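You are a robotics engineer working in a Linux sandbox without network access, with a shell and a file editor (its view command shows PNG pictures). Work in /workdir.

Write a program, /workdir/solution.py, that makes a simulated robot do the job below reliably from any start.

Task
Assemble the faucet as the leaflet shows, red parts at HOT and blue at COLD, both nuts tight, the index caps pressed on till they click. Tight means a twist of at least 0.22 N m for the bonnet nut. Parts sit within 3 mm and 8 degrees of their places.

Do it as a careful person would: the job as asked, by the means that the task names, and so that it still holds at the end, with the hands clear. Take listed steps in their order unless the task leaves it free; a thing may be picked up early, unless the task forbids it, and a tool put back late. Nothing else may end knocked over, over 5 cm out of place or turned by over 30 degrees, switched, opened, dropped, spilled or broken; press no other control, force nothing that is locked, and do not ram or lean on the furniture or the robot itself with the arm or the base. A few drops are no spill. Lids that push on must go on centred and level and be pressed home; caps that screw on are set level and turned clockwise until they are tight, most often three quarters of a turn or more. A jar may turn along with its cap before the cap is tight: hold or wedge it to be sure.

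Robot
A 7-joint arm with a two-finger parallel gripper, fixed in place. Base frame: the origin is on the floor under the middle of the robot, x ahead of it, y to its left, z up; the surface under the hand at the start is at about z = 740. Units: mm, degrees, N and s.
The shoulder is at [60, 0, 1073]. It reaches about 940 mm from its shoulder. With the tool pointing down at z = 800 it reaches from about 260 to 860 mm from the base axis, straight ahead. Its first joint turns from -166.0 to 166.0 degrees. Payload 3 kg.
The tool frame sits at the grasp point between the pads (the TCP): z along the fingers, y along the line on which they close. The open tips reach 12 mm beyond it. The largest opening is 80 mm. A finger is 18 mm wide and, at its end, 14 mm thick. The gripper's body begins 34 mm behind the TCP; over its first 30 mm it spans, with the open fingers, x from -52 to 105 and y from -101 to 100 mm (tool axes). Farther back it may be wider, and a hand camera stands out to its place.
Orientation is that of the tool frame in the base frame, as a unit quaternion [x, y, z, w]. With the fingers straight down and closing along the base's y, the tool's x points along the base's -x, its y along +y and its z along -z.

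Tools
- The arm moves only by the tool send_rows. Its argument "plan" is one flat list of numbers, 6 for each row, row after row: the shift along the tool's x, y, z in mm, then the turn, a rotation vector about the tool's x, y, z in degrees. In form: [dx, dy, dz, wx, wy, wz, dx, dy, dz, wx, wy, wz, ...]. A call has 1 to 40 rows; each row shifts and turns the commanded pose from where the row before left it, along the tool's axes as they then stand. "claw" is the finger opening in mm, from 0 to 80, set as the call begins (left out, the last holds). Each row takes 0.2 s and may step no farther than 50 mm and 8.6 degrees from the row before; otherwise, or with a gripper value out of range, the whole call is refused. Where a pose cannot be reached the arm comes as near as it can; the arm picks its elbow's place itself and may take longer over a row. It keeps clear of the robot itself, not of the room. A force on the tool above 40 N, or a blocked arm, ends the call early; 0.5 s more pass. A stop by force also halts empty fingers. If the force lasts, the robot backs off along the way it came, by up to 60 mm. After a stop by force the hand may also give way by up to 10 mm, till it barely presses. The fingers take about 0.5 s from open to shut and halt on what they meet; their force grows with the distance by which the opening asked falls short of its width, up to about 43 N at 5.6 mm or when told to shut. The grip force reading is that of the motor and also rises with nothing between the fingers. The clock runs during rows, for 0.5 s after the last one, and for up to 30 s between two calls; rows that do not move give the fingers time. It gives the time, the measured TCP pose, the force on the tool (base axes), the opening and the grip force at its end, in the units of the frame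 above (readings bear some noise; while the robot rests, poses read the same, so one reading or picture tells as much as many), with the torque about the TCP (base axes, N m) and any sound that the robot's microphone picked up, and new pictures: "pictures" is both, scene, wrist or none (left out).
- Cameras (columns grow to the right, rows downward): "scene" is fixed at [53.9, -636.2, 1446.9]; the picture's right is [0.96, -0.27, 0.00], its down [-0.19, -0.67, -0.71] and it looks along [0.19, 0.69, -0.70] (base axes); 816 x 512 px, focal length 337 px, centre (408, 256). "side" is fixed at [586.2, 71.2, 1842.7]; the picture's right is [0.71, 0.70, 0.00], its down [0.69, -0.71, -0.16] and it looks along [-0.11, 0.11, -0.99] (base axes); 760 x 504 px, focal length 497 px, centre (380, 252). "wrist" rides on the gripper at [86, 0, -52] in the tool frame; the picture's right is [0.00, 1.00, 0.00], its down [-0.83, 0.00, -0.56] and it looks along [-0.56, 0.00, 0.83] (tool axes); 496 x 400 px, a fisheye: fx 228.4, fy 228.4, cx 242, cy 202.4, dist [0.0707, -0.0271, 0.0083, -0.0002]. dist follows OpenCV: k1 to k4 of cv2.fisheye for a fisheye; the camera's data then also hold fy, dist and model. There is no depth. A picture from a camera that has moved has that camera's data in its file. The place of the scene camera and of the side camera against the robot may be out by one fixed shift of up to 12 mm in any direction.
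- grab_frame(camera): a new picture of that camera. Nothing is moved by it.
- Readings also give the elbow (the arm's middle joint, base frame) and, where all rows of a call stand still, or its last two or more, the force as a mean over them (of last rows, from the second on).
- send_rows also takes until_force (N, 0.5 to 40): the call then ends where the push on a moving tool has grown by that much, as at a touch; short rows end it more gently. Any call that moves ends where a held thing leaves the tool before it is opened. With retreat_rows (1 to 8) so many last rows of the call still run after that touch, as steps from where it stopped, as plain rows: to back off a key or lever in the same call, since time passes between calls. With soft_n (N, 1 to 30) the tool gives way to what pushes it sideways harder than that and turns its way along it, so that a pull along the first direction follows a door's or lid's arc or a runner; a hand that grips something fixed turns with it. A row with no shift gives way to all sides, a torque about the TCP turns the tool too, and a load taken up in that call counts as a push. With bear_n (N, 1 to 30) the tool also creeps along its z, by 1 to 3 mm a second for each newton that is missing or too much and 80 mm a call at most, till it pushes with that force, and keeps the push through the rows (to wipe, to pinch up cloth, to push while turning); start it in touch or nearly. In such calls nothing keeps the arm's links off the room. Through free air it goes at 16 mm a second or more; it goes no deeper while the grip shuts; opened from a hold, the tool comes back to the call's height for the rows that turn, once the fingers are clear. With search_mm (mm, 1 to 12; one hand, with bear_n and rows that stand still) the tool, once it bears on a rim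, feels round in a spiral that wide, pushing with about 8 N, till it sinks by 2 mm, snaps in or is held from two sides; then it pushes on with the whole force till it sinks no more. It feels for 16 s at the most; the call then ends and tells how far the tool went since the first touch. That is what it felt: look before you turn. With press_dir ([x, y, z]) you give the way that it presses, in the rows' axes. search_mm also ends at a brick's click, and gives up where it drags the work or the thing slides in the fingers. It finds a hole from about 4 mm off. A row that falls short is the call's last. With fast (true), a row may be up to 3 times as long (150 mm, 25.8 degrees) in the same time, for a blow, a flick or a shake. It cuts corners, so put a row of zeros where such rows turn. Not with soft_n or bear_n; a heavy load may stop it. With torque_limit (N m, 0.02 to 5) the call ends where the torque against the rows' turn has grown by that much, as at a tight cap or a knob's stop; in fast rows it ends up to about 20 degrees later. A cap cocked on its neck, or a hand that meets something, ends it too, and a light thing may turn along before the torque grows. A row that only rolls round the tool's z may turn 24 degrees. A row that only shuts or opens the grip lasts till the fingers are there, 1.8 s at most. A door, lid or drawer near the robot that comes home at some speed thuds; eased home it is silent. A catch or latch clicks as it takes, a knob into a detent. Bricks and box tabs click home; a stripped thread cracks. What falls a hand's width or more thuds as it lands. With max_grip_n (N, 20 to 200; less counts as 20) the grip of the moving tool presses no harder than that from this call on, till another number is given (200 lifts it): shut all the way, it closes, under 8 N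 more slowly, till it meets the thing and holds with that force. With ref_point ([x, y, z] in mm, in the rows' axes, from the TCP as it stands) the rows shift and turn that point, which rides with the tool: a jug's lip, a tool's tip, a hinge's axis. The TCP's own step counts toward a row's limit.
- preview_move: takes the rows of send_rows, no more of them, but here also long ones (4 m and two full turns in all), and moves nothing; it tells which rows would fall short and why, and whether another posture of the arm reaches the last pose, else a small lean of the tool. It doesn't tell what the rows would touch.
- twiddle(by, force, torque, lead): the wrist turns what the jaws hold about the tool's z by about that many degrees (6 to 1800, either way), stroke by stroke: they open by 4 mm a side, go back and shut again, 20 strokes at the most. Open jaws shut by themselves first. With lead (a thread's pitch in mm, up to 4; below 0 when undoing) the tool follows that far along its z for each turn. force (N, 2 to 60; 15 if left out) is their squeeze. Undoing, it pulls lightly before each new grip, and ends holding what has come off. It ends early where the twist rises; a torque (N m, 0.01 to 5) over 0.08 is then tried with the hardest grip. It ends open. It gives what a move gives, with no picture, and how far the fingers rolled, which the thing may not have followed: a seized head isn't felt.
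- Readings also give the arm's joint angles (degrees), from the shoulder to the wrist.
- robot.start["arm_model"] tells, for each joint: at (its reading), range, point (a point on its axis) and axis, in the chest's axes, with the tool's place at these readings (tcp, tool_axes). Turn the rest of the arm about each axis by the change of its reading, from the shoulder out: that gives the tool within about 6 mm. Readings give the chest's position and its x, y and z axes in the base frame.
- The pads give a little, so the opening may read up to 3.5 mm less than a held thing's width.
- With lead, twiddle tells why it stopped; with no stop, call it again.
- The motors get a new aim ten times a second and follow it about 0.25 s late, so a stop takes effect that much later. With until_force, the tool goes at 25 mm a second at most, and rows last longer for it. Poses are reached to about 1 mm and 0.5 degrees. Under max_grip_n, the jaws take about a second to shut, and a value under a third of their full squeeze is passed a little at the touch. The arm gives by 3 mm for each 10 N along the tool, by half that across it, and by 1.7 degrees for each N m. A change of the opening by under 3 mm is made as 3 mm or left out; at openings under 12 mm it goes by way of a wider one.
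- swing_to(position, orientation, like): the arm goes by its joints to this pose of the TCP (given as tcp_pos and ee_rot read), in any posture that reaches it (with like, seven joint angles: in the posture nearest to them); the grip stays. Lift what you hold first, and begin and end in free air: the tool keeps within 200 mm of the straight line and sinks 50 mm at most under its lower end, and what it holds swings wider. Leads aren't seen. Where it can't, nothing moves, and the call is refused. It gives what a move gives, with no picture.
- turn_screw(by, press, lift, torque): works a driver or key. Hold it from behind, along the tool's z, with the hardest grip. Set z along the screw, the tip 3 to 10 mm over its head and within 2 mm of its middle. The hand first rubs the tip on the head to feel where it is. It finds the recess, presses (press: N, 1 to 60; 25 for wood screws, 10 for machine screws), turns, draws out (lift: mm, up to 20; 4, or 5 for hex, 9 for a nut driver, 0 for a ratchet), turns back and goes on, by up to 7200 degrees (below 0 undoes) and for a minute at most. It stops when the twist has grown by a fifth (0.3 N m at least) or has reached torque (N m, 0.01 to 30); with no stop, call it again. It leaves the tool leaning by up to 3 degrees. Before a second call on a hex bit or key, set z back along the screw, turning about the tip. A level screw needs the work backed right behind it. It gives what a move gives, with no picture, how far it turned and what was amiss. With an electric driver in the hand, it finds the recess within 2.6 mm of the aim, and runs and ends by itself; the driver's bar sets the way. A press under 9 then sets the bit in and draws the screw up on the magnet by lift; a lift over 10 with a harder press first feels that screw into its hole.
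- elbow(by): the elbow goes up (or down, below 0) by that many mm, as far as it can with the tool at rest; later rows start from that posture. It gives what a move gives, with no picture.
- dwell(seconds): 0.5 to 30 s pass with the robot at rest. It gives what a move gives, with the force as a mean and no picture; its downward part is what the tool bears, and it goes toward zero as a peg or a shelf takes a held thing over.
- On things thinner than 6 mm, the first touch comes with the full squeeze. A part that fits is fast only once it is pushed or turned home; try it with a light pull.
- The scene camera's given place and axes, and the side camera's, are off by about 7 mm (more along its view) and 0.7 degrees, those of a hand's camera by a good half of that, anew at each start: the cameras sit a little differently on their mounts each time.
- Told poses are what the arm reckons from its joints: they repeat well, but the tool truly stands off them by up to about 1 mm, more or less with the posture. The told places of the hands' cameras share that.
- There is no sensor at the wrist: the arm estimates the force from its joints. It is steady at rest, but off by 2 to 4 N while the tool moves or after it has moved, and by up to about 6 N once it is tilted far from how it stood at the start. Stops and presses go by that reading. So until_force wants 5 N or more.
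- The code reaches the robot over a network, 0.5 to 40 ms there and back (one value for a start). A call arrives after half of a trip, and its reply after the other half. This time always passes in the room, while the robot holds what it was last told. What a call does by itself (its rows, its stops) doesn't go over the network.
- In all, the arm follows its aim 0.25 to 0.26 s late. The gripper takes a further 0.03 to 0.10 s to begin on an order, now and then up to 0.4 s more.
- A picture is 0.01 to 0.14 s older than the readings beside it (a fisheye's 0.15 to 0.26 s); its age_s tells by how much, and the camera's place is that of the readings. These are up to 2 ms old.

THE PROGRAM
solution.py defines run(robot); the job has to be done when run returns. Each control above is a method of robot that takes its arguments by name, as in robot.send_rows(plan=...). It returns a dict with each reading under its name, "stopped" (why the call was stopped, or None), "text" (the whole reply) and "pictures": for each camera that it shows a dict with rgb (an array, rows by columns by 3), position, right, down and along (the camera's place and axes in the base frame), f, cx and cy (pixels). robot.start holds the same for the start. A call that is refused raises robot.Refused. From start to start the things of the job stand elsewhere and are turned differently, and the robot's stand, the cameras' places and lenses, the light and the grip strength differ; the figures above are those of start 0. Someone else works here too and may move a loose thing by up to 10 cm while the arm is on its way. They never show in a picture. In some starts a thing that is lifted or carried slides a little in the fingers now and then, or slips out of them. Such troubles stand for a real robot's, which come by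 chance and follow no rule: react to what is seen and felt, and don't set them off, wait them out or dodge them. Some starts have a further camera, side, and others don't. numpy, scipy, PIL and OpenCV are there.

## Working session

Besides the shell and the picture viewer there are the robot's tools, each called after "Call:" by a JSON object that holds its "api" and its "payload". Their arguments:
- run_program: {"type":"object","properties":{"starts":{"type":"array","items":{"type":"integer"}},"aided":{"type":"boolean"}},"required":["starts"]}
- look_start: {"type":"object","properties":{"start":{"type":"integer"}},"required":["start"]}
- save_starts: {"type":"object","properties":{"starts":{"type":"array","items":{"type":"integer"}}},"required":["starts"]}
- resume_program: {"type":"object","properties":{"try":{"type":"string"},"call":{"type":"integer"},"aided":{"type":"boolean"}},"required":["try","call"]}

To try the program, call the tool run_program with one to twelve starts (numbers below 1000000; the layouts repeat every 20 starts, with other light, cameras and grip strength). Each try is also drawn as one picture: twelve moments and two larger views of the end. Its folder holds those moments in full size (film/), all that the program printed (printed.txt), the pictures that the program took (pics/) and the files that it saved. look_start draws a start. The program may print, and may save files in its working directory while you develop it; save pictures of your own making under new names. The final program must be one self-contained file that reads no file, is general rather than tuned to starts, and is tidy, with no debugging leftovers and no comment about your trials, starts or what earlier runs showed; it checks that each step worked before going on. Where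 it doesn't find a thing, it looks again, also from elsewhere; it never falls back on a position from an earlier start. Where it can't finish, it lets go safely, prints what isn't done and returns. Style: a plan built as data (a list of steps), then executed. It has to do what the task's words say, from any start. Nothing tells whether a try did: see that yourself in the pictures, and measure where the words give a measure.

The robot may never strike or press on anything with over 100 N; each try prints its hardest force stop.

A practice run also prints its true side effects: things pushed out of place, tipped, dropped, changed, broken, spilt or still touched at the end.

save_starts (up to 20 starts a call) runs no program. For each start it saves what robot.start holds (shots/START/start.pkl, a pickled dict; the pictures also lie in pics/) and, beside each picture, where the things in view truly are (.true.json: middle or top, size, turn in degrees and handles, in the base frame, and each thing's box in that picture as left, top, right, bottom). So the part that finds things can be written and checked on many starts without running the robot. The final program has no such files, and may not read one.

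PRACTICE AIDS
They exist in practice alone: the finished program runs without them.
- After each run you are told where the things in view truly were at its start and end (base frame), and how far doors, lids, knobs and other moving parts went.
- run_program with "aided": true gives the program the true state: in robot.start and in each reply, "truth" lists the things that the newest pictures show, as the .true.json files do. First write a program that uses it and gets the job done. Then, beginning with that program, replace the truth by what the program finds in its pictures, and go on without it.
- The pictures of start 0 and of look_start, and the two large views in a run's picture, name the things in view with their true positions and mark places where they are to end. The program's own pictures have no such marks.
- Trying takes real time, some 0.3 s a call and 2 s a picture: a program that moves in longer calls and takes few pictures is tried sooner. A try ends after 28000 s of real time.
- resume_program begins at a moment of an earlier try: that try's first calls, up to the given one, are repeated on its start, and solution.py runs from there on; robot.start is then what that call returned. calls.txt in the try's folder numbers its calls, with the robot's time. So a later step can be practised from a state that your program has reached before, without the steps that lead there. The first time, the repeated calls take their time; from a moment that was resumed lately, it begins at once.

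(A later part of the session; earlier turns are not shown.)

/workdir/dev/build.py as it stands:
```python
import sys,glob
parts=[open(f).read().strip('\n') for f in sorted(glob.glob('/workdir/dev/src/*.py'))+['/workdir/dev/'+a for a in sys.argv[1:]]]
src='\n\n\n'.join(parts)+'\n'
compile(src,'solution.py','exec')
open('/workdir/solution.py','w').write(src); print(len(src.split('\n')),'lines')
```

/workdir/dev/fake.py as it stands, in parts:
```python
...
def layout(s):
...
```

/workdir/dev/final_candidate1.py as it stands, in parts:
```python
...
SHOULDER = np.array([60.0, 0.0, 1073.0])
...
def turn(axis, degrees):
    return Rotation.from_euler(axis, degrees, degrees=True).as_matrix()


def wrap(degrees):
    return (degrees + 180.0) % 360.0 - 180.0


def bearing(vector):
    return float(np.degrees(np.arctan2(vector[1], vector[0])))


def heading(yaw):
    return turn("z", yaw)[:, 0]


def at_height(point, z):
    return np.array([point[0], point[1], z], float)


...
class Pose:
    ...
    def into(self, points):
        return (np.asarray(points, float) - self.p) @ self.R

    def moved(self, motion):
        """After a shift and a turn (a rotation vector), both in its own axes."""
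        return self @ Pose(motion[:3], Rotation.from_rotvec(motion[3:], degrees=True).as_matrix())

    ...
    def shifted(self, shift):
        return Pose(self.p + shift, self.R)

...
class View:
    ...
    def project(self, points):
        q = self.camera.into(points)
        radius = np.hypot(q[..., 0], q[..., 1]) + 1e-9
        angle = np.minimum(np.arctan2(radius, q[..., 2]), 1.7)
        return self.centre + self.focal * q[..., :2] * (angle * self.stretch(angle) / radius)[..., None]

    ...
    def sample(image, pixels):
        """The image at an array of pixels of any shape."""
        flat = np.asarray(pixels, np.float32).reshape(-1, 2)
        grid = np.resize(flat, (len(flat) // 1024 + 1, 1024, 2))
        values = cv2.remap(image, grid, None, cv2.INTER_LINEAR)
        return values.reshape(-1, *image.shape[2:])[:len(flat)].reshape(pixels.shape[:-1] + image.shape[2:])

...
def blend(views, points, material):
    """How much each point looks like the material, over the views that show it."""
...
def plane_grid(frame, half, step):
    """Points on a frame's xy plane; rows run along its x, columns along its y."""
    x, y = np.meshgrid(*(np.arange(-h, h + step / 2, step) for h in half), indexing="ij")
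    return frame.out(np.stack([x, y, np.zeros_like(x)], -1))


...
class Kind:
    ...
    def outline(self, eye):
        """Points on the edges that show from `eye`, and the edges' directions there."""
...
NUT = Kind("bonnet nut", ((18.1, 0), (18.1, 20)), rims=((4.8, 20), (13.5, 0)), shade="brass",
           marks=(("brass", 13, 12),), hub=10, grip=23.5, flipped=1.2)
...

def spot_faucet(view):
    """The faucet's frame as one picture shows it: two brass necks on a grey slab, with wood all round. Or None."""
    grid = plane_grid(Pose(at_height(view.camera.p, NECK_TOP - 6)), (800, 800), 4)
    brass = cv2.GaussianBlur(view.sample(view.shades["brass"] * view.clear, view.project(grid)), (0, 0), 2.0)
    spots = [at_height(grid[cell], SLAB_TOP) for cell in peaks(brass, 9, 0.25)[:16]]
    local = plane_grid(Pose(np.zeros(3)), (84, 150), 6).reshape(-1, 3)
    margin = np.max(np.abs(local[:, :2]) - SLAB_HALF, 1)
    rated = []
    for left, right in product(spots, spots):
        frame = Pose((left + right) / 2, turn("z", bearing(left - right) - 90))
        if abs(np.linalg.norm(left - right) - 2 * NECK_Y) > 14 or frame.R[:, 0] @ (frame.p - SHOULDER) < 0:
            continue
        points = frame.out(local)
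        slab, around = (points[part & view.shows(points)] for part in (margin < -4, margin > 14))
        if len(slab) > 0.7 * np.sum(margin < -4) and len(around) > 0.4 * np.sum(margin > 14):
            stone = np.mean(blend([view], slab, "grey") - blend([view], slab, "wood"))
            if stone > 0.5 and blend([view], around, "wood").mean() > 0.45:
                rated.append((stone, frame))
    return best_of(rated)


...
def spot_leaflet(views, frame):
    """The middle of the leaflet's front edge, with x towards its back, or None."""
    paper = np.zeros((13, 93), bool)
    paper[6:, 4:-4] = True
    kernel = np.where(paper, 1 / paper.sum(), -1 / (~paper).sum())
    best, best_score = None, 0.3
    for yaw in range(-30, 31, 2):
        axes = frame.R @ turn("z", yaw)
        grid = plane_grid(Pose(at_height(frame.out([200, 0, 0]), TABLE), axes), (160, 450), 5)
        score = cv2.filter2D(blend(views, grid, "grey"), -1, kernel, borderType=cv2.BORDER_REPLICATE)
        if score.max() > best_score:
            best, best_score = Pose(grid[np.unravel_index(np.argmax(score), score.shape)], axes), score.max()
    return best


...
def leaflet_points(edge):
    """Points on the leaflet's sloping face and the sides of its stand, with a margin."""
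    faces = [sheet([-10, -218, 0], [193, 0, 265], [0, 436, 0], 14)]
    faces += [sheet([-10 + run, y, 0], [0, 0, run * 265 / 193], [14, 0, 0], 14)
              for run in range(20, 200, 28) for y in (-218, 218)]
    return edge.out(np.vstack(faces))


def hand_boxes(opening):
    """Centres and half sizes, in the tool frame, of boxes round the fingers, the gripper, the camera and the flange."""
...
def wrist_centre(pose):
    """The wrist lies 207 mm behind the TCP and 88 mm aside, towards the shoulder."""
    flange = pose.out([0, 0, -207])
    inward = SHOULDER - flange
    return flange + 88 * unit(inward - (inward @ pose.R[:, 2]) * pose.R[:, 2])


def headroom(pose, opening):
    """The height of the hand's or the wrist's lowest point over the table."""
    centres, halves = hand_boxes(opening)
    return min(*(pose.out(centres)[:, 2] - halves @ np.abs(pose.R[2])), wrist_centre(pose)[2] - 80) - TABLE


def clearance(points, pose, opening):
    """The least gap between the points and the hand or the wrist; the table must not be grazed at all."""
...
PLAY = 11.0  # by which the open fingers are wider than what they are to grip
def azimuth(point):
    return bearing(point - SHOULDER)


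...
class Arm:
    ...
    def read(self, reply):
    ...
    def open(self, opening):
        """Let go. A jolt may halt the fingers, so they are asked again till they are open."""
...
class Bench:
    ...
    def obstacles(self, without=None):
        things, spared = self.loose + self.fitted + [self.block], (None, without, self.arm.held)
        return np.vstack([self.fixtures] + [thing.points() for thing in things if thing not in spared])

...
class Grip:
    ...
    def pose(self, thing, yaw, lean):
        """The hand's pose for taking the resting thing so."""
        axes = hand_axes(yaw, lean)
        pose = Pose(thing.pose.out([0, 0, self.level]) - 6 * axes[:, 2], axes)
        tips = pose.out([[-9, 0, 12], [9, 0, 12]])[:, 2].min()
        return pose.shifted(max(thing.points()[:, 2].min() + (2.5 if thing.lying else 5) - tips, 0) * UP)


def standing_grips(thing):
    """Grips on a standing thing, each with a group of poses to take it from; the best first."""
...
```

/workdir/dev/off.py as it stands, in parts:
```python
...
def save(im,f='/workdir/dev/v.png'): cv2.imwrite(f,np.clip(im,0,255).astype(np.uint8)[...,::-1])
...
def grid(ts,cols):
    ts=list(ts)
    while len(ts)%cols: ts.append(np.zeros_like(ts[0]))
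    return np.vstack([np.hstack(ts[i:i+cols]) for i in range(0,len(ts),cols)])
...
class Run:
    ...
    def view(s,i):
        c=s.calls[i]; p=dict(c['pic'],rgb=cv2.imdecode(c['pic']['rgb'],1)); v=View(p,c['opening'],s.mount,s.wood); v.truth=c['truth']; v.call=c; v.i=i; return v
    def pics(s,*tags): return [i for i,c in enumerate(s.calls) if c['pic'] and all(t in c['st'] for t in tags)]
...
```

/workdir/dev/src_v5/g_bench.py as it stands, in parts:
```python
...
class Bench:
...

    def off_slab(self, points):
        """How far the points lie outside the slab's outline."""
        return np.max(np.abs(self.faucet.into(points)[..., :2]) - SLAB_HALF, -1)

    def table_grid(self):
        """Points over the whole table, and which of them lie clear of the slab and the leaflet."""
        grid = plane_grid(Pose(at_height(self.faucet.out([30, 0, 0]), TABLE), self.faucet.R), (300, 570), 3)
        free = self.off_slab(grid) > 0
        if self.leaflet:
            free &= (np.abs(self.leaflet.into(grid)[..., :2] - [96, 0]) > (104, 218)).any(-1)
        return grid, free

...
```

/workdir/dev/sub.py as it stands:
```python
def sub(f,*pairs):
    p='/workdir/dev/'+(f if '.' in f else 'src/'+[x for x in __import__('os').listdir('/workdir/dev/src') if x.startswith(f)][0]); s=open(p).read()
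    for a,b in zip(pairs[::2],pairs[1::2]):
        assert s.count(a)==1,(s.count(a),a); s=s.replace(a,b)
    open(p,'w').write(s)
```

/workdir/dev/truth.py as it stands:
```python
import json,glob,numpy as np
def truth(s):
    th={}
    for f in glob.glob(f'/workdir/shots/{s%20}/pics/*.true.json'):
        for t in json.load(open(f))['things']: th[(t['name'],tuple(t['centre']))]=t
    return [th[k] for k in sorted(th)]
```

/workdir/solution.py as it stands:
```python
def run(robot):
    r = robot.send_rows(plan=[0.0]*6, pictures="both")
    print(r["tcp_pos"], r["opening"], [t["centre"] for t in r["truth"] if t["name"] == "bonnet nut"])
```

```bash
cd /workdir/dev; python build.py; cmp ../solution.py final_candidate1.py && echo same; cat > t65.py <<'E'
from fake import *
w=layout(3)
th=[t for t in w.loose if t.kind is NUT and t.pose.p[0]>850][0]
grip,_=next(standing_grips(th)); span=grip.span; pts=w.obstacles(th)
print('azimuth',azimuth(th.hub), 'nut in leaflet frame', w.leaflet.into(th.hub))
for short in (span/7,span/3.6):
  for lean in (42,48,52,56):
    row=[]
    for yaw in range(120,200,3):
        inner=grip.pose(th,yaw,lean).shifted(short*heading(yaw))
        d=np.linalg.norm(wrist_centre(inner)-SHOULDER)
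        if d<716: row.append('%d:%.0f/%.0f'%(yaw,d,clearance(pts,inner,span+PLAY)))
    print('%.0f'%short,lean,'head %.0f'%headroom(inner,47),*row)
inner=grip.pose(th,156,48).shifted(span/3.6*heading(156))
c,h=hand_boxes(47); loc=inner.into(pts); b=np.abs(loc[:,None]-c)-h; g=np.linalg.norm(np.maximum(b,0),axis=2)+np.minimum(b.max(2),0); i,j=np.unravel_index(g.argmin(),g.shape); print(g.min(),j,loc[i],w.leaflet.into(pts[i]))
E
python t65.py
```

```text
1485 lines
same
azimuth 16.68049152480733 nut in leaflet frame [ 81.89 259.59  10.  ]
5 42 head 7 159:715/-9 162:712/-11 165:710/-13 168:707/-14 171:705/-14 174:704/-13 177:702/-14 180:701/-13 183:701/-12 186:700/-14 189:700/-14 192:699/-12 195:699/-12 198:699/-14
5 48 head 7 156:714/-6 159:711/-8 162:708/-10 165:705/-13 168:703/-14 171:702/-16 174:700/-17 177:699/-15 180:698/-14 183:698/-15 186:698/-14 189:698/-13 192:698/-18 195:698/-25 198:698/-32
5 52 head -1 156:712/-9 159:709/-12 162:706/-15 165:703/-17 168:701/-18 171:700/-18 174:699/-20 177:698/-23 180:698/-25 183:698/-26 186:698/-25 189:698/-23 192:698/-inf 195:698/-inf 198:698/-inf
5 56 head -16 153:715/-inf 156:711/-inf 159:708/-inf 162:705/-inf 165:702/-inf 168:700/-inf 171:699/-inf 174:698/-inf 177:698/-inf 180:698/-inf 183:698/-inf 186:699/-inf 189:700/-inf 192:700/-inf 195:701/-inf 198:701/-inf
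10 42 head 7 156:715/-4 159:712/-6 162:709/-7 165:706/-9 168:703/-11 171:701/-13 174:700/-14 177:698/-12 180:697/-14 183:696/-14 186:695/-13 189:695/-12 192:695/-13 195:694/-14 198:694/-14
10 48 head 7 153:715/-0 156:711/-3 159:707/-5 162:704/-7 165:702/-9 168:699/-11 171:697/-13 174:696/-14 177:695/-16 180:694/-17 183:694/-15 186:693/-14 189:693/-14 192:693/-18 195:693/-26 198:693/-32
10 52 head -1 153:713/-3 156:709/-8 159:705/-12 162:702/-15 165:700/-17 168:698/-18 171:696/-18 174:695/-21 177:694/-24 180:693/-26 183:693/-27 186:693/-26 189:694/-24 192:694/-inf 195:694/-inf 198:694/-inf
10 56 head -16 153:712/-inf 156:708/-inf 159:704/-inf 162:701/-inf 165:698/-inf 168:696/-inf 171:695/-inf 174:694/-inf 177:694/-inf 180:694/-inf 183:694/-inf 186:695/-inf 189:695/-inf 192:696/-inf 195:696/-inf 198:696/-inf
-2.5412683605398456 4 [ 12.44  57.35 -36.54] [ 30.21 218.    55.21]
```

Call:
{"api": "run_program", "payload": {"starts": [281,282,284,285,286,287,288,289,290,291,294,303]}}

```text
start 281: the program ran to its end; ended at 564 s after 338 calls; force stops 0; side effects: none; picture: runs/051_start281/film.png
truly, at the start (base frame, mm): red valve cartridge middle [662.0, 214.0, 772.0], turned 154.0 degrees; chrome collar middle [675.0, 131.0, 753.0], turned -161.0 degrees; acrylic knob middle [586.0, -391.0, 757.0], turned -171.0 degrees; blue valve cartridge middle [657.0, 254.0, 772.0], turned 70.0 degrees; chrome collar middle [463.0, 288.0, 753.0], turned 22.0 degrees; acrylic knob middle [649.0, -554.0, 757.0], turned -87.0 degrees; lift rod middle [487.0, -437.0, 790.0], turned -117.0 degrees; bonnet nut middle [567.0, 201.0, 750.0], turned -161.0 degrees; red index cap middle [463.0, -243.0, 747.0], turned -110.0 degrees; bonnet nut middle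 [406.0, 55.0, 750.0], turned 32.0 degrees; blue index cap middle [383.0, -375.0, 747.0], turned 45.0 degrees; rod block middle [485.0, -436.0, 755.0], turned -117.0 degrees
truly, at the end (base frame, mm): red valve cartridge middle [590.0, -59.0, 819.0], turned 123.0 degrees; chrome collar middle [591.0, -58.0, 800.0], turned 179.0 degrees; acrylic knob middle [591.0, -59.0, 832.0], turned -151.0 degrees; blue valve cartridge middle [590.0, -161.0, 819.0], turned 30.0 degrees; chrome collar middle [591.0, -160.0, 800.0], turned -28.0 degrees; acrylic knob middle [591.0, -161.0, 832.0], turned -67.0 degrees; lift rod middle [609.0, -111.0, 810.0], turned -37.0 degrees; bonnet nut middle [590.0, -161.0, 805.0], turned 139.0 degrees; red index cap middle [590.0, -59.0, 852.0], turned -80.0 degrees; bonnet nut middle [590.0, -59.0, 805.0], turned -1.0 degrees; blue index cap middle [590.0, -161.0, 853.0], turned 77.0 degrees; leaflet middle [771.0, -189.0, 873.0], turned -103.0 degrees

start 282: the program ran to its end; ended at 748 s after 421 calls; force stops 0; side effects: none; picture: runs/051_start282/film.png
truly, at the start (base frame, mm): red valve cartridge middle [162.0, 696.0, 772.0], turned 138.0 degrees; chrome collar middle [254.0, 515.0, 753.0], turned -17.0 degrees; acrylic knob middle [478.0, 547.0, 757.0], turned -10.0 degrees; blue valve cartridge middle [1.0, 624.0, 772.0], turned 133.0 degrees; chrome collar middle [266.0, 339.0, 753.0], turned 169.0 degrees; acrylic knob middle [550.0, 429.0, 757.0], turned 85.0 degrees; lift rod middle [520.0, 127.0, 790.0], turned -29.0 degrees; bonnet nut middle [300.0, 787.0, 750.0], turned -69.0 degrees; red index cap middle [493.0, 329.0, 747.0], turned 57.0 degrees; bonnet nut middle [413.0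, 638.0, 750.0], turned 112.0 degrees; blue index cap middle [307.0, 392.0, 747.0], turned -85.0 degrees; rod block middle [519.0, 126.0, 755.0], turned -29.0 degrees
truly, at the end (base frame, mm): red valve cartridge middle [353.0, 553.0, 819.0], turned 143.0 degrees; chrome collar middle [354.0, 553.0, 800.0], turned 94.0 degrees; acrylic knob middle [353.0, 553.0, 832.0], turned -100.0 degrees; blue valve cartridge middle [425.0, 481.0, 819.0], turned 92.0 degrees; chrome collar middle [425.0, 480.0, 800.0], turned 169.0 degrees; acrylic knob middle [426.0, 481.0, 832.0], turned 115.0 degrees; lift rod middle [403.0, 530.0, 810.0], turned 15.0 degrees; bonnet nut middle [425.0, 480.0, 805.0], turned -123.0 degrees; red index cap middle [353.0, 553.0, 852.0], turned 87.0 degrees; bonnet nut middle [353.0, 552.0, 805.0], turned -166.0 degrees; blue index cap middle [425.0, 481.0, 852.0], turned -167.0 degrees; leaflet middle [617.0, 661.0, 873.0], turned -41.0 degrees
fit the red cartridge at HOT: the red cartridge slipped out of the fingers
fit the knob at COLD: the knob slipped out of the fingers

start 284: the program ran to its end; ended at 567 s after 330 calls; force stops 0; side effects: none; picture: runs/051_start284/film.png
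truly, at the start (base frame, mm): red valve cartridge middle [640.0, 279.0, 772.0], turned 28.0 degrees; chrome collar middle [681.0, 209.0, 753.0], turned -132.0 degrees; acrylic knob middle [591.0, 20.0, 757.0], turned 59.0 degrees; blue valve cartridge middle [894.0, 308.0, 772.0], turned 81.0 degrees; chrome collar middle [571.0, 138.0, 753.0], turned 115.0 degrees; acrylic knob middle [674.0, -179.0, 757.0], turned -24.0 degrees; lift rod middle [739.0, -352.0, 790.0], turned -115.0 degrees; bonnet nut middle [678.0, 356.0, 750.0], turned -40.0 degrees; red index cap middle [590.0, -147.0, 747.0], turned -50.0 degrees; bonnet nut middle [769.0, 289.0, 750.0], turned 9.0 degrees; blue index cap middle [625.0, -59.0, 747.0], turned 98.0 degrees
truly, at the end (base frame, mm): red valve cartridge middle [740.0, 91.0, 819.0], turned 9.0 degrees; chrome collar middle [740.0, 91.0, 800.0], turned -142.0 degrees; acrylic knob middle [741.0, 91.0, 832.0], turned -11.0 degrees; blue valve cartridge middle [740.0, -11.0, 819.0], turned -8.0 degrees; chrome collar middle [741.0, -11.0, 800.0], turned 105.0 degrees; acrylic knob middle [740.0, -11.0, 832.0], turned -15.0 degrees; lift rod middle [761.0, 42.0, 810.0], turned -54.0 degrees; bonnet nut middle [740.0, -11.0, 805.0], turned -96.0 degrees; red index cap middle [741.0, 91.0, 853.0], turned -30.0 degrees; bonnet nut middle [740.0, 91.0, 805.0], turned -21.0 degrees; blue index cap middle [741.0, -11.0, 853.0], turned 107.0 degrees

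start 285: the program ran to its end; ended at 519 s after 325 calls; force stops 0; side effects: none; picture: runs/051_start285/film.png
truly, at the start (base frame, mm): red valve cartridge middle [119.0, 687.0, 772.0], turned 78.0 degrees; chrome collar middle [-75.0, 642.0, 753.0], turned 14.0 degrees; acrylic knob middle [477.0, 312.0, 757.0], turned 55.0 degrees; blue valve cartridge middle [243.0, 421.0, 772.0], turned -146.0 degrees; chrome collar middle [347.0, 341.0, 753.0], turned -2.0 degrees; acrylic knob middle [627.0, 367.0, 757.0], turned 178.0 degrees; lift rod middle [531.0, 120.0, 790.0], turned -28.0 degrees; bonnet nut middle [99.0, 593.0, 750.0], turned 120.0 degrees; red index cap middle [521.0, 243.0, 747.0], turned -53.0 degrees; bonnet nut middle [234.0, 665.0, 750.0], turned 106.0 degrees; blue index cap middle [325.0, 240.0, 747.0], turned -117.0 degrees; leaflet middle [467.0, 698.0, 873.0], turned -47.0 degrees
truly, at the end (base frame, mm): red valve cartridge middle [317.0, 517.0, 819.0], turned 60.0 degrees; chrome collar middle [390.0, 445.0, 800.0], turned -36.0 degrees; acrylic knob middle [318.0, 517.0, 832.0], turned 96.0 degrees; blue valve cartridge middle [390.0, 445.0, 819.0], turned -165.0 degrees; chrome collar middle [319.0, 517.0, 800.0], turned 39.0 degrees; acrylic knob middle [390.0, 446.0, 832.0], turned -162.0 degrees; lift rod middle [368.0, 496.0, 811.0], turned 3.0 degrees; bonnet nut middle [390.0, 445.0, 805.0], turned 78.0 degrees; red index cap middle [317.0, 517.0, 852.0], turned -21.0 degrees; bonnet nut middle [317.0, 517.0, 805.0], turned 78.0 degrees; blue index cap middle [390.0, 446.0, 853.0], turned -109.0 degrees; leaflet middle [467.0, 698.0, 873.0], turned -47.0 degrees
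fit the bonnet nut at COLD: the bonnet nut slipped out of the fingers

start 286: the program ran to its end; ended at 607 s after 358 calls; force stops 0; side effects: none; picture: runs/051_start286/film.png
truly, at the start (base frame, mm): red valve cartridge middle [207.0, 546.0, 772.0], turned 147.0 degrees; chrome collar middle [176.0, 667.0, 753.0], turned -122.0 degrees; acrylic knob middle [488.0, 244.0, 757.0], turned -23.0 degrees; blue valve cartridge middle [-23.0, 810.0, 772.0], turned -157.0 degrees; chrome collar middle [301.0, 414.0, 753.0], turned 74.0 degrees; acrylic knob middle [238.0, 491.0, 757.0], turned -171.0 degrees; lift rod middle [510.0, 339.0, 790.0], turned -75.0 degrees; bonnet nut middle [139.0, 812.0, 750.0], turned -153.0 degrees; red index cap middle [446.0, 286.0, 747.0], turned -53.0 degrees; bonnet nut middle [218.0, 800.0, 750.0], turned 128.0 degrees; blue index cap middle [443.0, 413.0, 747.0], turned -129.0 degrees
truly, at the end (base frame, mm): red valve cartridge middle [317.0, 658.0, 819.0], turned 135.0 degrees; chrome collar middle [319.0, 658.0, 800.0], turned -132.0 degrees; acrylic knob middle [390.0, 587.0, 832.0], turned 17.0 degrees; blue valve cartridge middle [390.0, 587.0, 819.0], turned 173.0 degrees; chrome collar middle [390.0, 586.0, 800.0], turned 74.0 degrees; acrylic knob middle [318.0, 659.0, 832.0], turned 140.0 degrees; lift rod middle [366.0, 637.0, 810.0], turned -36.0 degrees; bonnet nut middle [390.0, 586.0, 805.0], turned -137.0 degrees; red index cap middle [317.0, 658.0, 852.0], turned -3.0 degrees; bonnet nut middle [317.0, 658.0, 805.0], turned 47.0 degrees; blue index cap middle [390.0, 587.0, 852.0], turned -109.0 degrees; rod block middle [510.0, 339.0, 755.0], turned -75.0 degrees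; leaflet middle [493.0, 766.0, 873.0], turned -47.0 degrees

start 287: the program ran to its end; ended at 533 s after 323 calls; force stops 0; side effects: none; picture: runs/051_start287/film.png
truly, at the start (base frame, mm): red valve cartridge middle [542.0, 660.0, 772.0], turned -96.0 degrees; chrome collar middle [297.0, 434.0, 753.0], turned -173.0 degrees; acrylic knob middle [512.0, 175.0, 757.0], turned -11.0 degrees; blue valve cartridge middle [403.0, 333.0, 772.0], turned -17.0 degrees; chrome collar middle [427.0, 413.0, 753.0], turned 166.0 degrees; acrylic knob middle [664.0, 204.0, 757.0], turned -163.0 degrees; lift rod middle [714.0, -28.0, 790.0], turned -28.0 degrees; bonnet nut middle [420.0, 506.0, 750.0], turned -147.0 degrees; red index cap middle [695.0, 96.0, 747.0], turned 97.0 degrees; bonnet nut middle [520.0, 576.0, 750.0], turned -143.0 degrees; blue index cap middle [604.0, 104.0, 747.0], turned -4.0 degrees
truly, at the end (base frame, mm): red valve cartridge middle [530.0, 376.0, 819.0], turned -157.0 degrees; chrome collar middle [602.0, 303.0, 800.0], turned 156.0 degrees; acrylic knob middle [603.0, 304.0, 832.0], turned -21.0 degrees; blue valve cartridge middle [602.0, 304.0, 819.0], turned -37.0 degrees; chrome collar middle [531.0, 376.0, 800.0], turned 157.0 degrees; acrylic knob middle [530.0, 376.0, 832.0], turned -153.0 degrees; lift rod middle [578.0, 354.0, 811.0], turned 24.0 degrees; bonnet nut middle [530.0, 375.0, 805.0], turned -174.0 degrees; red index cap middle [530.0, 376.0, 853.0], turned 127.0 degrees; bonnet nut middle [602.0, 303.0, 805.0], turned -71.0 degrees; blue index cap middle [602.0, 304.0, 853.0], turned 16.0 degrees; leaflet middle [775.0, 411.0, 873.0], turned -39.0 degrees

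start 288: the program ran to its end; ended at 517 s after 314 calls; force stops 0; side effects: none; picture: runs/051_start288/film.png
truly, at the start (base frame, mm): red valve cartridge middle [52.0, 628.0, 772.0], turned 115.0 degrees; chrome collar middle [116.0, 465.0, 753.0], turned -132.0 degrees; acrylic knob middle [520.0, 401.0, 757.0], turned 52.0 degrees; blue valve cartridge middle [236.0, 656.0, 772.0], turned 151.0 degrees; chrome collar middle [196.0, 428.0, 753.0], turned 132.0 degrees; acrylic knob middle [561.0, 185.0, 757.0], turned -136.0 degrees; lift rod middle [469.0, 268.0, 790.0], turned -13.0 degrees; bonnet nut middle [155.0, 636.0, 750.0], turned 4.0 degrees; red index cap middle [425.0, 139.0, 747.0], turned 18.0 degrees; bonnet nut middle [171.0, 555.0, 750.0], turned 28.0 degrees; blue index cap middle [348.0, 296.0, 747.0], turned 1.0 degrees; rod block middle [468.0, 267.0, 755.0], turned -13.0 degrees
truly, at the end (base frame, mm): red valve cartridge middle [318.0, 517.0, 819.0], turned 84.0 degrees; chrome collar middle [390.0, 444.0, 800.0], turned -162.0 degrees; acrylic knob middle [318.0, 517.0, 832.0], turned 71.0 degrees; blue valve cartridge middle [390.0, 445.0, 819.0], turned 135.0 degrees; chrome collar middle [318.0, 517.0, 800.0], turned 121.0 degrees; acrylic knob middle [390.0, 445.0, 832.0], turned -106.0 degrees; lift rod middle [368.0, 496.0, 810.0], turned 38.0 degrees; bonnet nut middle [390.0, 445.0, 805.0], turned -48.0 degrees; red index cap middle [318.0, 517.0, 852.0], turned 51.0 degrees; bonnet nut middle [317.0, 517.0, 805.0], turned -13.0 degrees; blue index cap middle [390.0, 445.0, 853.0], turned 11.0 degrees; leaflet middle [516.0, 694.0, 873.0], turned -41.0 degrees; rod block middle [468.0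, 267.0, 755.0], turned -13.0 degrees

start 289: the program ran to its end; ended at 641 s after 401 calls; force stops 1, the hardest at 40 N; side effects: none; picture: runs/051_start289/film.png
truly, at the start (base frame, mm): red valve cartridge middle [321.0, 637.0, 772.0], turned -74.0 degrees; chrome collar middle [116.0, 572.0, 753.0], turned 128.0 degrees; acrylic knob middle [323.0, 286.0, 757.0], turned 24.0 degrees; blue valve cartridge middle [250.0, 659.0, 772.0], turned -99.0 degrees; chrome collar middle [146.0, 434.0, 753.0], turned -170.0 degrees; acrylic knob middle [494.0, 415.0, 757.0], turned -80.0 degrees; lift rod middle [627.0, 238.0, 790.0], turned -58.0 degrees; bonnet nut middle [203.0, 752.0, 750.0], turned -23.0 degrees; red index cap middle [507.0, 142.0, 747.0], turned -49.0 degrees; bonnet nut middle [196.0, 629.0, 750.0], turned 127.0 degrees; blue index cap middle [474.0, 324.0, 747.0], turned -7.0 degrees
truly, at the end (base frame, mm): red valve cartridge middle [317.0, 517.0, 819.0], turned -74.0 degrees; chrome collar middle [389.0, 444.0, 800.0], turned 98.0 degrees; acrylic knob middle [390.0, 445.0, 832.0], turned 24.0 degrees; blue valve cartridge middle [389.0, 445.0, 819.0], turned -119.0 degrees; chrome collar middle [317.0, 516.0, 800.0], turned 174.0 degrees; acrylic knob middle [318.0, 517.0, 832.0], turned -100.0 degrees; lift rod middle [367.0, 494.0, 810.0], turned 142.0 degrees; bonnet nut middle [390.0, 445.0, 805.0], turned -69.0 degrees; red index cap middle [317.0, 517.0, 852.0], turned 1.0 degrees; bonnet nut middle [317.0, 517.0, 805.0], turned 98.0 degrees; blue index cap middle [389.0, 445.0, 852.0], turned 13.0 degrees; leaflet middle [530.0, 682.0, 873.0], turned -39.0 degrees
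fit the collar at HOT: the collar slipped out of the fingers
fit the lift rod at centre: the lift rod slipped out of the fingers

start 290: the program ran to its end; ended at 544 s after 326 calls; force stops 0; side effects: none; picture: runs/051_start290/film.png
truly, at the start (base frame, mm): red valve cartridge middle [473.0, 426.0, 772.0], turned 69.0 degrees; chrome collar middle [660.0, 302.0, 753.0], turned 103.0 degrees; acrylic knob middle [426.0, 70.0, 757.0], turned -28.0 degrees; blue valve cartridge middle [691.0, 159.0, 772.0], turned -9.0 degrees; chrome collar middle [443.0, 520.0, 753.0], turned 97.0 degrees; acrylic knob middle [662.0, -11.0, 757.0], turned -78.0 degrees; lift rod middle [617.0, -199.0, 790.0], turned -55.0 degrees; bonnet nut middle [688.0, 485.0, 750.0], turned 23.0 degrees; red index cap middle [487.0, -61.0, 747.0], turned -23.0 degrees; bonnet nut middle [632.0, 412.0, 750.0], turned -54.0 degrees; blue index cap middle [555.0, -59.0, 747.0], turned 163.0 degrees; rod block middle [615.0, -199.0, 755.0], turned -55.0 degrees; leaflet middle [852.0, 86.0, 873.0], turned -81.0 degrees
truly, at the end (base frame, mm): red valve cartridge middle [590.0, 192.0, 819.0], turned 39.0 degrees; chrome collar middle [590.0, 192.0, 800.0], turned 94.0 degrees; acrylic knob middle [590.0, 89.0, 832.0], turned -18.0 degrees; blue valve cartridge middle [590.0, 89.0, 819.0], turned 21.0 degrees; chrome collar middle [590.0, 90.0, 800.0], turned 48.0 degrees; acrylic knob middle [591.0, 191.0, 832.0], turned -89.0 degrees; lift rod middle [609.0, 142.0, 811.0], turned -25.0 degrees; bonnet nut middle [590.0, 89.0, 805.0], turned -52.0 degrees; red index cap middle [591.0, 191.0, 853.0], turned 7.0 degrees; bonnet nut middle [590.0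, 191.0, 805.0], turned -82.0 degrees; blue index cap middle [590.0, 88.0, 853.0], turned 174.0 degrees; leaflet middle [852.0, 86.0, 873.0], turned -81.0 degrees

start 291: the program ran to its end; ended at 548 s after 330 calls; force stops 0; side effects: none; picture: runs/051_start291/film.png
truly, at the start (base frame, mm): red valve cartridge middle [436.0, 464.0, 772.0], turned 119.0 degrees; chrome collar middle [488.0, 209.0, 753.0], turned -137.0 degrees; acrylic knob middle [654.0, -89.0, 757.0], turned -19.0 degrees; blue valve cartridge middle [586.0, 398.0, 772.0], turned 177.0 degrees; chrome collar middle [515.0, 45.0, 753.0], turned -72.0 degrees; acrylic knob middle [726.0, 86.0, 757.0], turned -2.0 degrees; lift rod middle [518.0, -304.0, 790.0], turned -80.0 degrees; bonnet nut middle [713.0, 291.0, 750.0], turned 164.0 degrees; red index cap middle [455.0, -131.0, 747.0], turned 81.0 degrees; bonnet nut middle [623.0, 303.0, 750.0], turned 62.0 degrees; blue index cap middle [500.0, -59.0, 747.0], turned -128.0 degrees
truly, at the end (base frame, mm): chrome collar middle [641.0, 39.0, 800.0], turned -158.0 degrees; acrylic knob middle [641.0, 39.0, 832.0], turned 1.0 degrees; blue valve cartridge middle [640.0, 40.0, 819.0], turned 148.0 degrees; chrome collar middle [639.0, 142.0, 800.0], turned -63.0 degrees; acrylic knob middle [640.0, 142.0, 832.0], turned -91.0 degrees; lift rod middle [659.0, 90.0, 810.0], turned -39.0 degrees; bonnet nut middle [640.0, 141.0, 805.0], turned 125.0 degrees; red index cap middle [641.0, 142.0, 853.0], turned 110.0 degrees; bonnet nut middle [640.0, 39.0, 805.0], turned 23.0 degrees; blue index cap middle [640.0, 40.0, 852.0], turned -118.0 degrees; leaflet middle [920.0, 76.0, 873.0], turned -81.0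 degrees

start 294: the program ran to its end; ended at 496 s after 311 calls; force stops 0; side effects: none; picture: runs/051_start294/film.png
truly, at the start (base frame, mm): red valve cartridge middle [187.0, 688.0, 772.0], turned -147.0 degrees; chrome collar middle [246.0, 716.0, 753.0], turned -50.0 degrees; acrylic knob middle [196.0, 507.0, 757.0], turned 79.0 degrees; blue valve cartridge middle [106.0, 530.0, 772.0], turned -179.0 degrees; chrome collar middle [425.0, 609.0, 753.0], turned 8.0 degrees; acrylic knob middle [396.0, 390.0, 757.0], turned 152.0 degrees; lift rod middle [595.0, 323.0, 790.0], turned -30.0 degrees; bonnet nut middle [62.0, 627.0, 750.0], turned -24.0 degrees; red index cap middle [406.0, 210.0, 747.0], turned 157.0 degrees; bonnet nut middle [162.0, 609.0, 750.0], turned 95.0 degrees; blue index cap middle [354.0, 242.0, 747.0], turned 176.0 degrees
truly, at the end (base frame, mm): red valve cartridge middle [317.0, 588.0, 819.0], turned -168.0 degrees; chrome collar middle [390.0, 516.0, 800.0], turned -71.0 degrees; acrylic knob middle [318.0, 588.0, 832.0], turned 89.0 degrees; blue valve cartridge middle [390.0, 516.0, 819.0], turned 150.0 degrees; chrome collar middle [318.0, 589.0, 800.0], turned -61.0 degrees; acrylic knob middle [391.0, 516.0, 832.0], turned 172.0 degrees; lift rod middle [368.0, 565.0, 810.0], turned -1.0 degrees; bonnet nut middle [390.0, 515.0, 805.0], turned -75.0 degrees; red index cap middle [318.0, 588.0, 853.0], turned -173.0 degrees; bonnet nut middle [317.0, 588.0, 805.0], turned 66.0 degrees; blue index cap middle [390.0, 516.0, 852.0], turned -164.0 degrees

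start 303: the program ran to its end; ended at 619 s after 373 calls; force stops 0; side effects: none; picture: runs/051_start303/film.png
truly, at the start (base frame, mm): red valve cartridge middle [720.0, 337.0, 772.0], turned 168.0 degrees; chrome collar middle [532.0, 441.0, 753.0], turned -144.0 degrees; acrylic knob middle [567.0, 45.0, 757.0], turned 9.0 degrees; blue valve cartridge middle [587.0, 318.0, 772.0], turned 22.0 degrees; chrome collar middle [660.0, 247.0, 753.0], turned 159.0 degrees; acrylic knob middle [550.0, -264.0, 757.0], turned -22.0 degrees; lift rod middle [626.0, -132.0, 790.0], turned -81.0 degrees; bonnet nut middle [746.0, 452.0, 750.0], turned 30.0 degrees; red index cap middle [557.0, -176.0, 747.0], turned -73.0 degrees; bonnet nut middle [902.0, 251.0, 750.0], turned -91.0 degrees; blue index cap middle [744.0, -143.0, 747.0], turned 80.0 degrees
truly, at the end (base frame, mm): red valve cartridge middle [691.0, 141.0, 819.0], turned 148.0 degrees; chrome collar middle [690.0, 39.0, 800.0], turned 175.0 degrees; acrylic knob middle [691.0, 141.0, 832.0], turned 51.0 degrees; blue valve cartridge middle [690.0, 39.0, 819.0], turned -8.0 degrees; chrome collar middle [691.0, 140.0, 800.0], turned 158.0 degrees; acrylic knob middle [691.0, 39.0, 832.0], turned 18.0 degrees; lift rod middle [709.0, 89.0, 810.0], turned -60.0 degrees; bonnet nut middle [690.0, 39.0, 805.0], turned -9.0 degrees; red index cap middle [691.0, 141.0, 853.0], turned -43.0 degrees; bonnet nut middle [690.0, 141.0, 805.0], turned 174.0 degrees; blue index cap middle [691.0, 39.0, 853.0], turned 120.0 degrees; rod block middle [626.0, -132.0, 755.0], turned -81.0 degrees; leaflet middle [903.0, -9.0, 873.0], turned -93.0 degrees
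fit the knob at HOT: the knob slipped out of the fingers
```

```bash
cd /workdir/dev; cat > t66.py <<'E'
from off import *
for n in sorted(glob.glob('/workdir/runs/0[34]*/log.pkl')):
    try: r=Run(n[:-8])
    except Exception: continue
    for name in ('leaflet','rod block'):
        last=None; out=[]
        for i,c in enumerate(r.calls):
            for t in c['truth'] or []:
                if t['name']==name:
                    q=np.array([*t['centre'][:2],t['yaw']])
                    if last is not None and np.abs(q-last[1]).max()>1.5: out.append('%d-%d %s %s'%(last[0],i,'<'.join(c['st'][-3:]),(q-last[1]).astype(int)))
                    if last is None or np.abs(q-last[1]).max()>1.5: last=[i,q]
                    last[0]=i
        if out: print(n[14:-8],name,out[:3])
E
python t66.py
```

```text
031_start131 rod block ['299-300 pick<fetch<fit [ 2 -1  1]']
031_start138 rod block ['404-405 pick<fetch<fit [ 2 -1  1]']
031_start139 rod block ['290-291 pick<fetch<fit [2 0 0]']
035_start143 leaflet ['56-57 draw_out<fetch<fit [ 2 -2  0]']
037_start153 leaflet ['263-264 draw_out<fetch<fit [5 2 1]', '264-265 draw_out<fetch<fit [2 1 1]']
037_start159 rod block ['310-311 pick<fetch<fit [2 0 0]']
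037_start160 rod block ['315-316 pick<fetch<fit [ 2 -1  1]']
038_start185 leaflet ['223-224 pick<fetch<fit [6 1 1]']
038_start187 leaflet ['148-149 travel<insert2<fit [ 31 -49   2]', '165-166 pick<fetch<fit [ 2  2 -1]', '168-169 find<fetch<fit [-1  8 -1]']
038_start195 leaflet ['562-565 find<fetch<fit [3 0 0]']
044_start211 rod block ['351-352 pick<fetch<fit [ 2 -1  1]']
045_start212 leaflet ['285-286 insert2<fit [ 2 -2  0]']
045_start219 rod block ['446-447 pick<fetch<fit [2 0 0]']
046_start223 leaflet ['119-120 draw_out<fetch<fit [ 2 -1  0]']
046_start227 leaflet ['68-69 pick<fetch<fit [10 -3 -1]', '269-270 insert<insert2<fit [ 14 -18   1]']
047_start238 rod block ['342-343 pick<fetch<fit [2 0 0]']
047_start243 leaflet ['55-56 draw_out<fetch<fit [ 2 -2  0]']
047_start256 rod block ['312-313 pick<fetch<fit [ 2 -2  0]']
```

```bash
cd /workdir/dev; cat > t67.py <<'E'
from off import *
for n,idx in (('038_start187',(147,148,149)),('046_start227',(68,69,269,270)),('038_start185',(223,224))):
    r=Run(n); L={int(l.split()[0]):l for l in open(r.dir+'/log.txt').read().split('\n') if ' F ' in l}
    pts=leaflet_points(r.leaflet)
    for i in idx:
        c=r.calls[i]; p=Pose(c['p'],c['R']); lf=[t for t in c['truth'] if t['name']=='leaflet']
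        print(n[-3:],L[i][:150],'| clr %.0f'%clearance(pts,p,c['opening']), lf and (lf[0]['centre'][:2],lf[0]['yaw']))
    print('  model',r.leaflet.out([96.5,0,0]),bearing(r.leaflet.R[:,0])-90)
for n in glob.glob('/workdir/runs/0[234]*/log.pkl'):
    s=int(n.split('start')[1].split('/')[0])
    if s%20==1:
        r=Run(n[:-8]); print(s,{(*t['centre'][:2],t['yaw']) for c in r.calls for t in c['truth'] or [] if t['name']=='leaflet'}, r.leaflet and (r.leaflet.out([96.5,0,0]),bearing(r.leaflet.R[:,0])-90))
E
python t67.py
```

```text
187 147 237.7 move<lift<pick<fetch<fit [520.6 576.4 807.5] tw 59 ln 0 o 35.1/41 F [-1.7  0.  -1.2] Tz -0.01 q3 -13 held bonnet nut off [-0.1 -0.2 -0.4] ti | clr 23 ([775.0, 411.0], -39.0)
187 148 238.4 look<pick<fetch<fit [520.9 576.6 807.8] tw 59 ln 0 o 35.1/41 F [-1.7 -0.2 -0.8] Tz 0.00 q3 -13 held bonnet nut off [-0.   0.1 -0.1] tilt 0/- | clr 23 ([775.0, 411.0], -39.0)
187 149 240.9 move<travel<insert2<fit [585.8 356.8 890.4] tw 60 ln 11 o 35.1/41 F [-1.9 -0.8  1.6] Tz 0.10 q3 -19 held bonnet nut off [-0.1  0.3 -0.4] til | clr 105 ([806.0, 362.0], -37.0)
  model [802.92 393.48 740.  ] -38.844673064656
227 68 132.7 look<look_from<look_at<look_round<measure<search_faucet<ml2<find<fetch<fit [473.3 518.3 883.7] tw 18 ln 0 o 18.9/0 F [-0.7 -0.3  0.5] Tz -0.0 | clr 77 ([775.0, 411.0], -39.0)
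227 69 136.9 move<travel<look_from<come_down<pick<fetch<fit [510.7 556.6 791.8] tw 19 ln 15 o 74.9/0 F [0.1 0.1 0.2] Tz -0.12 q3 2   | clr 17 ([785.0, 408.0], -40.0)
227 269 500.5 look<pick<fetch<fit [521.2 575.3 808.7] tw 59 ln 0 o 35.3/30 F [ 0.1  1.3 -0.5] Tz -0.17 q3 12 held bonnet nut off [-0.7 -0.   0.1] tilt 0/- | clr 22 ([785.0, 408.0], -40.0)
227 270 504.2 move<travel<look_from<insert<insert2<fit [600.8 304.6 889.9] tw 61 ln 0 o 35.3/30 F [ 0.7 -0.1 -0.2] Tz -0.02 q3 9 held bonnet nut off [-0.4 | clr 122 ([799.0, 390.0], -39.0)
  model [802.27 392.58 740.  ] -38.962341577647685
185 223 382.0 look<look_from<look_at<look_round<measure<find<fetch<fit [498.9 542.9 880.3] tw 129 ln 0 o 47.2/0 F [ 1.4 -1.2 -1.3] Tz 0.07 q3 -17   | clr 22 ([468.0, 699.0], -47.0)
185 224 389.9 move<travel<look_from<come_down<pick<fetch<fit [454.6 542.7 792. ] tw -24 ln 0 o 47.2/0 F [ 1.1 -0.6 -0.7] Tz 0.06 q3 -37   | clr 22 ([473.0, 699.0], -46.0)
  model [470.26 702.77 740.  ] -46.81542522906141
41 {(771.0, -189.0, -103.0)} (array([ 774.55, -190.2 ,  740.  ]), -102.14792987068472)
141 {(771.0, -189.0, -103.0)} (array([ 775.11, -189.05,  740.  ]), -102.02799897347741)
181 {(771.0, -189.0, -103.0)} (array([ 775.73, -187.77,  740.  ]), -101.95351273839522)
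201 {(771.0, -189.0, -103.0)} (array([ 775.87, -189.05,  740.  ]), -102.01932600951817)
221 {(771.0, -189.0, -103.0)} (array([ 774.94, -189.2 ,  740.  ]), -102.0331782657802)
121 {(771.0, -189.0, -103.0), (772.0, -191.0, -102.0)} (array([ 775.43, -188.83,  740.  ]), -101.9984179557411)
181 {(771.0, -189.0, -103.0)} (array([ 775.73, -187.77,  740.  ]), -101.9535147333688)
```

```bash
cd /workdir/dev; cat > t68.py <<'E'
from off import *
import collections
def cases():
    for n in sorted(glob.glob('/workdir/runs/0[34]*/log.pkl')):
        s=int(n.split('start')[1].split('/')[0])
        try: r=Run(n[:-8])
        except Exception: continue
        T=[t for c in r.calls for t in c['truth'] or [] if t['name']=='leaflet']
        idx=[i for i in r.pics('map_table') if 'survey' not in r.calls[i]['st']][-8:]
        if T and len(idx)==8 and r.leaflet: yield s,r,Pose(at_height(T[0]['centre'],740),turn('z',T[0]['yaw']+90)).moved(np.array([-96.5,0,0,0,0,0])),idx,T[0]
if __name__=='__main__':
    E=collections.defaultdict(list)
    for s,r,true,idx,t in cases(): E[s%20].append('%.0f,%.0f'%tuple(true.into(r.leaflet.p)[:2])); last=t
    print(last)
    for k in sorted(E): print(k,*E[k][:9])
E
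python t68.py
```

```text
{'name': 'leaflet', 'centre': [849.0, 205.0, 873.0], 'size': [420.0, 193.0, 265.0], 'yaw': -87.0, 'tilt': 0, 'foot_top_z': [740.0, 1005.0]}
0 6,1 6,1 6,2 6,1 5,1
1 4,-1 4,1 5,-1 4,-1
2 3,-2 7,-2 2,-2 5,-0
3 4,-0 1,-4 3,-1 2,-4 2,-4
4 8,-1 3,-1 2,0 2,-1 3,-2
5 5,1 6,1 6,1 6,-0
6 6,1 7,-4 6,-3 7,-3
7 3,-3 4,-33 9,1 3,-33
8 4,-1 4,-1 4,-1 4,-0
9 2,-1 3,-0 3,-1 4,0
10 4,-3 5,-3 6,-2 5,-3
11 4,2 5,2 4,1 4,1 5,3
12 4,0 3,-0 4,1 4,-0 3,0
13 4,-3 4,-2 4,-3 3,-3
14 4,-0 3,1 5,-1 4,-1
15 2,-0 7,-0 2,-0 5,2 6,1
16 4,-4 5,-3 5,-1 5,-0 6,-2
17 4,0 3,1 3,1 3,1
18 7,3 7,4 1,3 1,-3
19 7,-2 7,-1 3,-2
```

```bash
cd /workdir/dev; cat > t69.py <<'E'
from t68 import *
T=[]
for s,r,true,idx,t in cases():
    if s in (187,207,227) :
        vs=[r.view(i) for i in idx[:4]]
        g=plane_grid(true,(90,300),1.5)[::-1,::-1]
        b=blend(vs,g,'grey'); row=[np.dstack([b*255]*3)]
        for v in vs[:2]:
            px=v.project(g); row.append(v.sample(v.rgb,px)*v.sample(v.clear,px)[...,None])
        for im in row:
            for y in (200-140,200+140): im[::4,y]=(255,0,0)
            im[60,::4]=(255,0,0)
        T+=row; print(s,true.into(r.leaflet.p))
save(grid(T,3))
E
python t69.py
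```

```text
187 [  3.95 -32.98   0.  ]
207 [8.91 0.52 0.  ]
227 [  2.85 -32.85   0.  ]
```

View /workdir/dev/v.png

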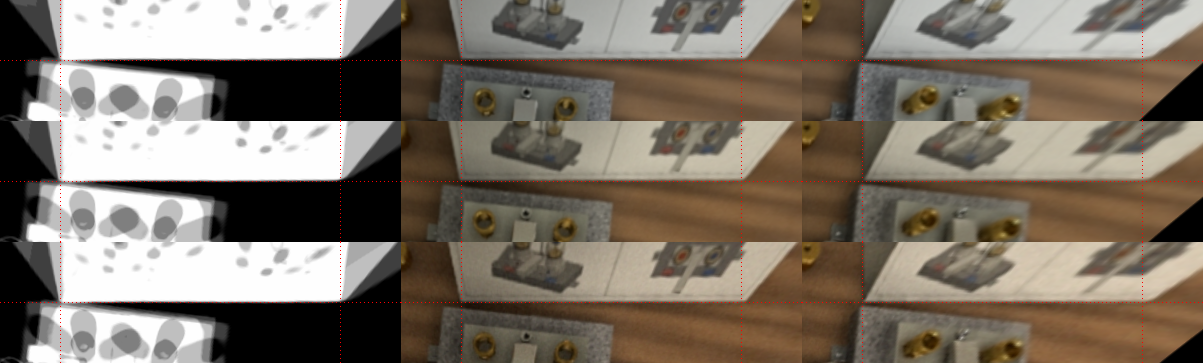

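```bash
cd /workdir/dev; python - <<'E'
from sub import sub
sub('d','''def spot_faucet(view):''','''def off_slab(frame, points):
    """How far the points lie outside the slab's outline."""
    return np.max(np.abs(frame.into(points)[..., :2]) - SLAB_HALF, -1)


def spot_faucet(view):''',
'''        score = cv2.filter2D(blend(views, grid, "grey"), -1, kernel, borderType=cv2.BORDER_REPLICATE)
''','''        grey = blend(views, grid, "grey") * (off_slab(frame, grid) > 6)
        score = cv2.filter2D(grey, -1, kernel, borderType=cv2.BORDER_REPLICATE)
''',
'''    local = plane_grid(Pose(np.zeros(3)), (84, 150), 6).reshape(-1, 3)
    margin = np.max(np.abs(local[:, :2]) - SLAB_HALF, 1)
''','',
'''        points = frame.out(local)
''','''        points = plane_grid(frame, (84, 150), 6)
        margin = np.round(off_slab(frame, points))
''')
sub('g','''    def off_slab(self, points):
        """How far the points lie outside the slab's outline."""
        return np.max(np.abs(self.faucet.into(points)[..., :2]) - SLAB_HALF, -1)

''','')
import re
for f in ('src/g_bench.py','src/h_work.py'):
    s=open(f).read(); open(f,'w').write(s.replace('self.off_slab(','off_slab(self.faucet, '))
sub('d','margin = np.round(off_slab(frame, points))','margin = off_slab(frame, points)')
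E
cat > t70.py <<'E'
from t68 import *
E=collections.defaultdict(list)
for s,r,true,idx,t in cases():
    if len(E[s%20])>3 and s%20!=7: continue
    vs=[r.view(i) for i in idx[:4]]; p=spot_leaflet(vs,r.frame)
    E[s%20].append('%.0f,%.0f,%.0f'%(*true.into(p.p)[:2],wrap(bearing(p.R[:,0])-bearing(true.R[:,0]))))
for k in sorted(E): print(k,*E[k])
r=Run('027_start121'); last=None
for i,c in enumerate(r.calls):
    for t in c['truth'] or []:
        if t['name']=='leaflet':
            if last and t['centre']!=last: print(i,c['st'],r.calls[i-1]['p'],c['p'],t['centre'])
            last=t['centre']
E
python t70.py; grep -n "off_slab" src/*.py | cut -c1-150
```

```text
0 6,1,-0 6,-4,0 6,2,0 6,1,0
1 4,-1,1 4,1,1 5,-1,1 4,-1,1
2 3,-2,0 7,3,-0 2,-2,0 5,-0,-2
3 4,-0,-1 1,-4,1 3,-1,-1 2,-4,1
4 8,-1,-0 3,-1,0 2,0,0 2,-1,-0
5 5,1,0 6,1,0 6,1,0 6,-0,-0
6 6,1,-0 7,-4,-0 6,-3,0 7,-3,-0
7 3,-3,-0 4,-3,0 2,-3,-0 3,-3,0
8 4,-1,-0 4,-1,-0 4,-1,0 4,-0,0
9 2,-1,-0 3,-0,0 3,-1,-0 4,0,0
10 4,-3,1 5,-3,1 6,-2,1 5,-3,1
11 4,2,-1 5,2,-1 4,1,-1 4,1,-1
12 4,0,-0 3,-0,0 4,1,-0 4,-0,0
13 4,-3,1 4,-2,1 4,-3,1 3,-3,1
14 4,-0,-0 3,1,0 5,-1,-0 4,-1,0
15 2,-0,1 7,-0,-1 2,-5,1 5,2,-1
16 4,-4,1 5,-3,-1 5,-1,-1 5,-0,-1
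17 4,0,-0 3,1,0 3,1,-0 3,1,0
18 7,3,-1 7,4,-1 1,3,-1 1,-3,-1
19 7,-2,-0 7,-1,0 3,-2,-0
196 ['move', 'travel', 'look_from', 'look_at', 'measure', 'find', 'fetch', 'fit'] [590.9 -59.  884.6] [ 696.8 -481.5  878.9] [772.0, -191.0, 873.0]
src/d_faucet.py:3:def off_slab(frame, points):
src/d_faucet.py:19:        margin = off_slab(frame, points)
src/d_faucet.py:99:        grey = blend(views, grid, "grey") * (off_slab(frame, grid) > 6)
src/g_bench.py:167:        free = off_slab(self.faucet, grid) > 0
src/g_bench.py:200:            view = off_slab(self.faucet, thing.hub) > 0 and self.look_at(thing)
src/g_bench.py:224:            lodged = off_slab(self.faucet, hub) < kind.extent + 15 and identify_askew(views, kind, hub)
src/g_bench.py:243:            if off_slab(self.faucet, guess.hub) < kind.extent and not (thing and thing.upright):
src/h_work.py:86:        fallen = not thing.upright or off_slab(self.faucet, thing.hub) < 0
```

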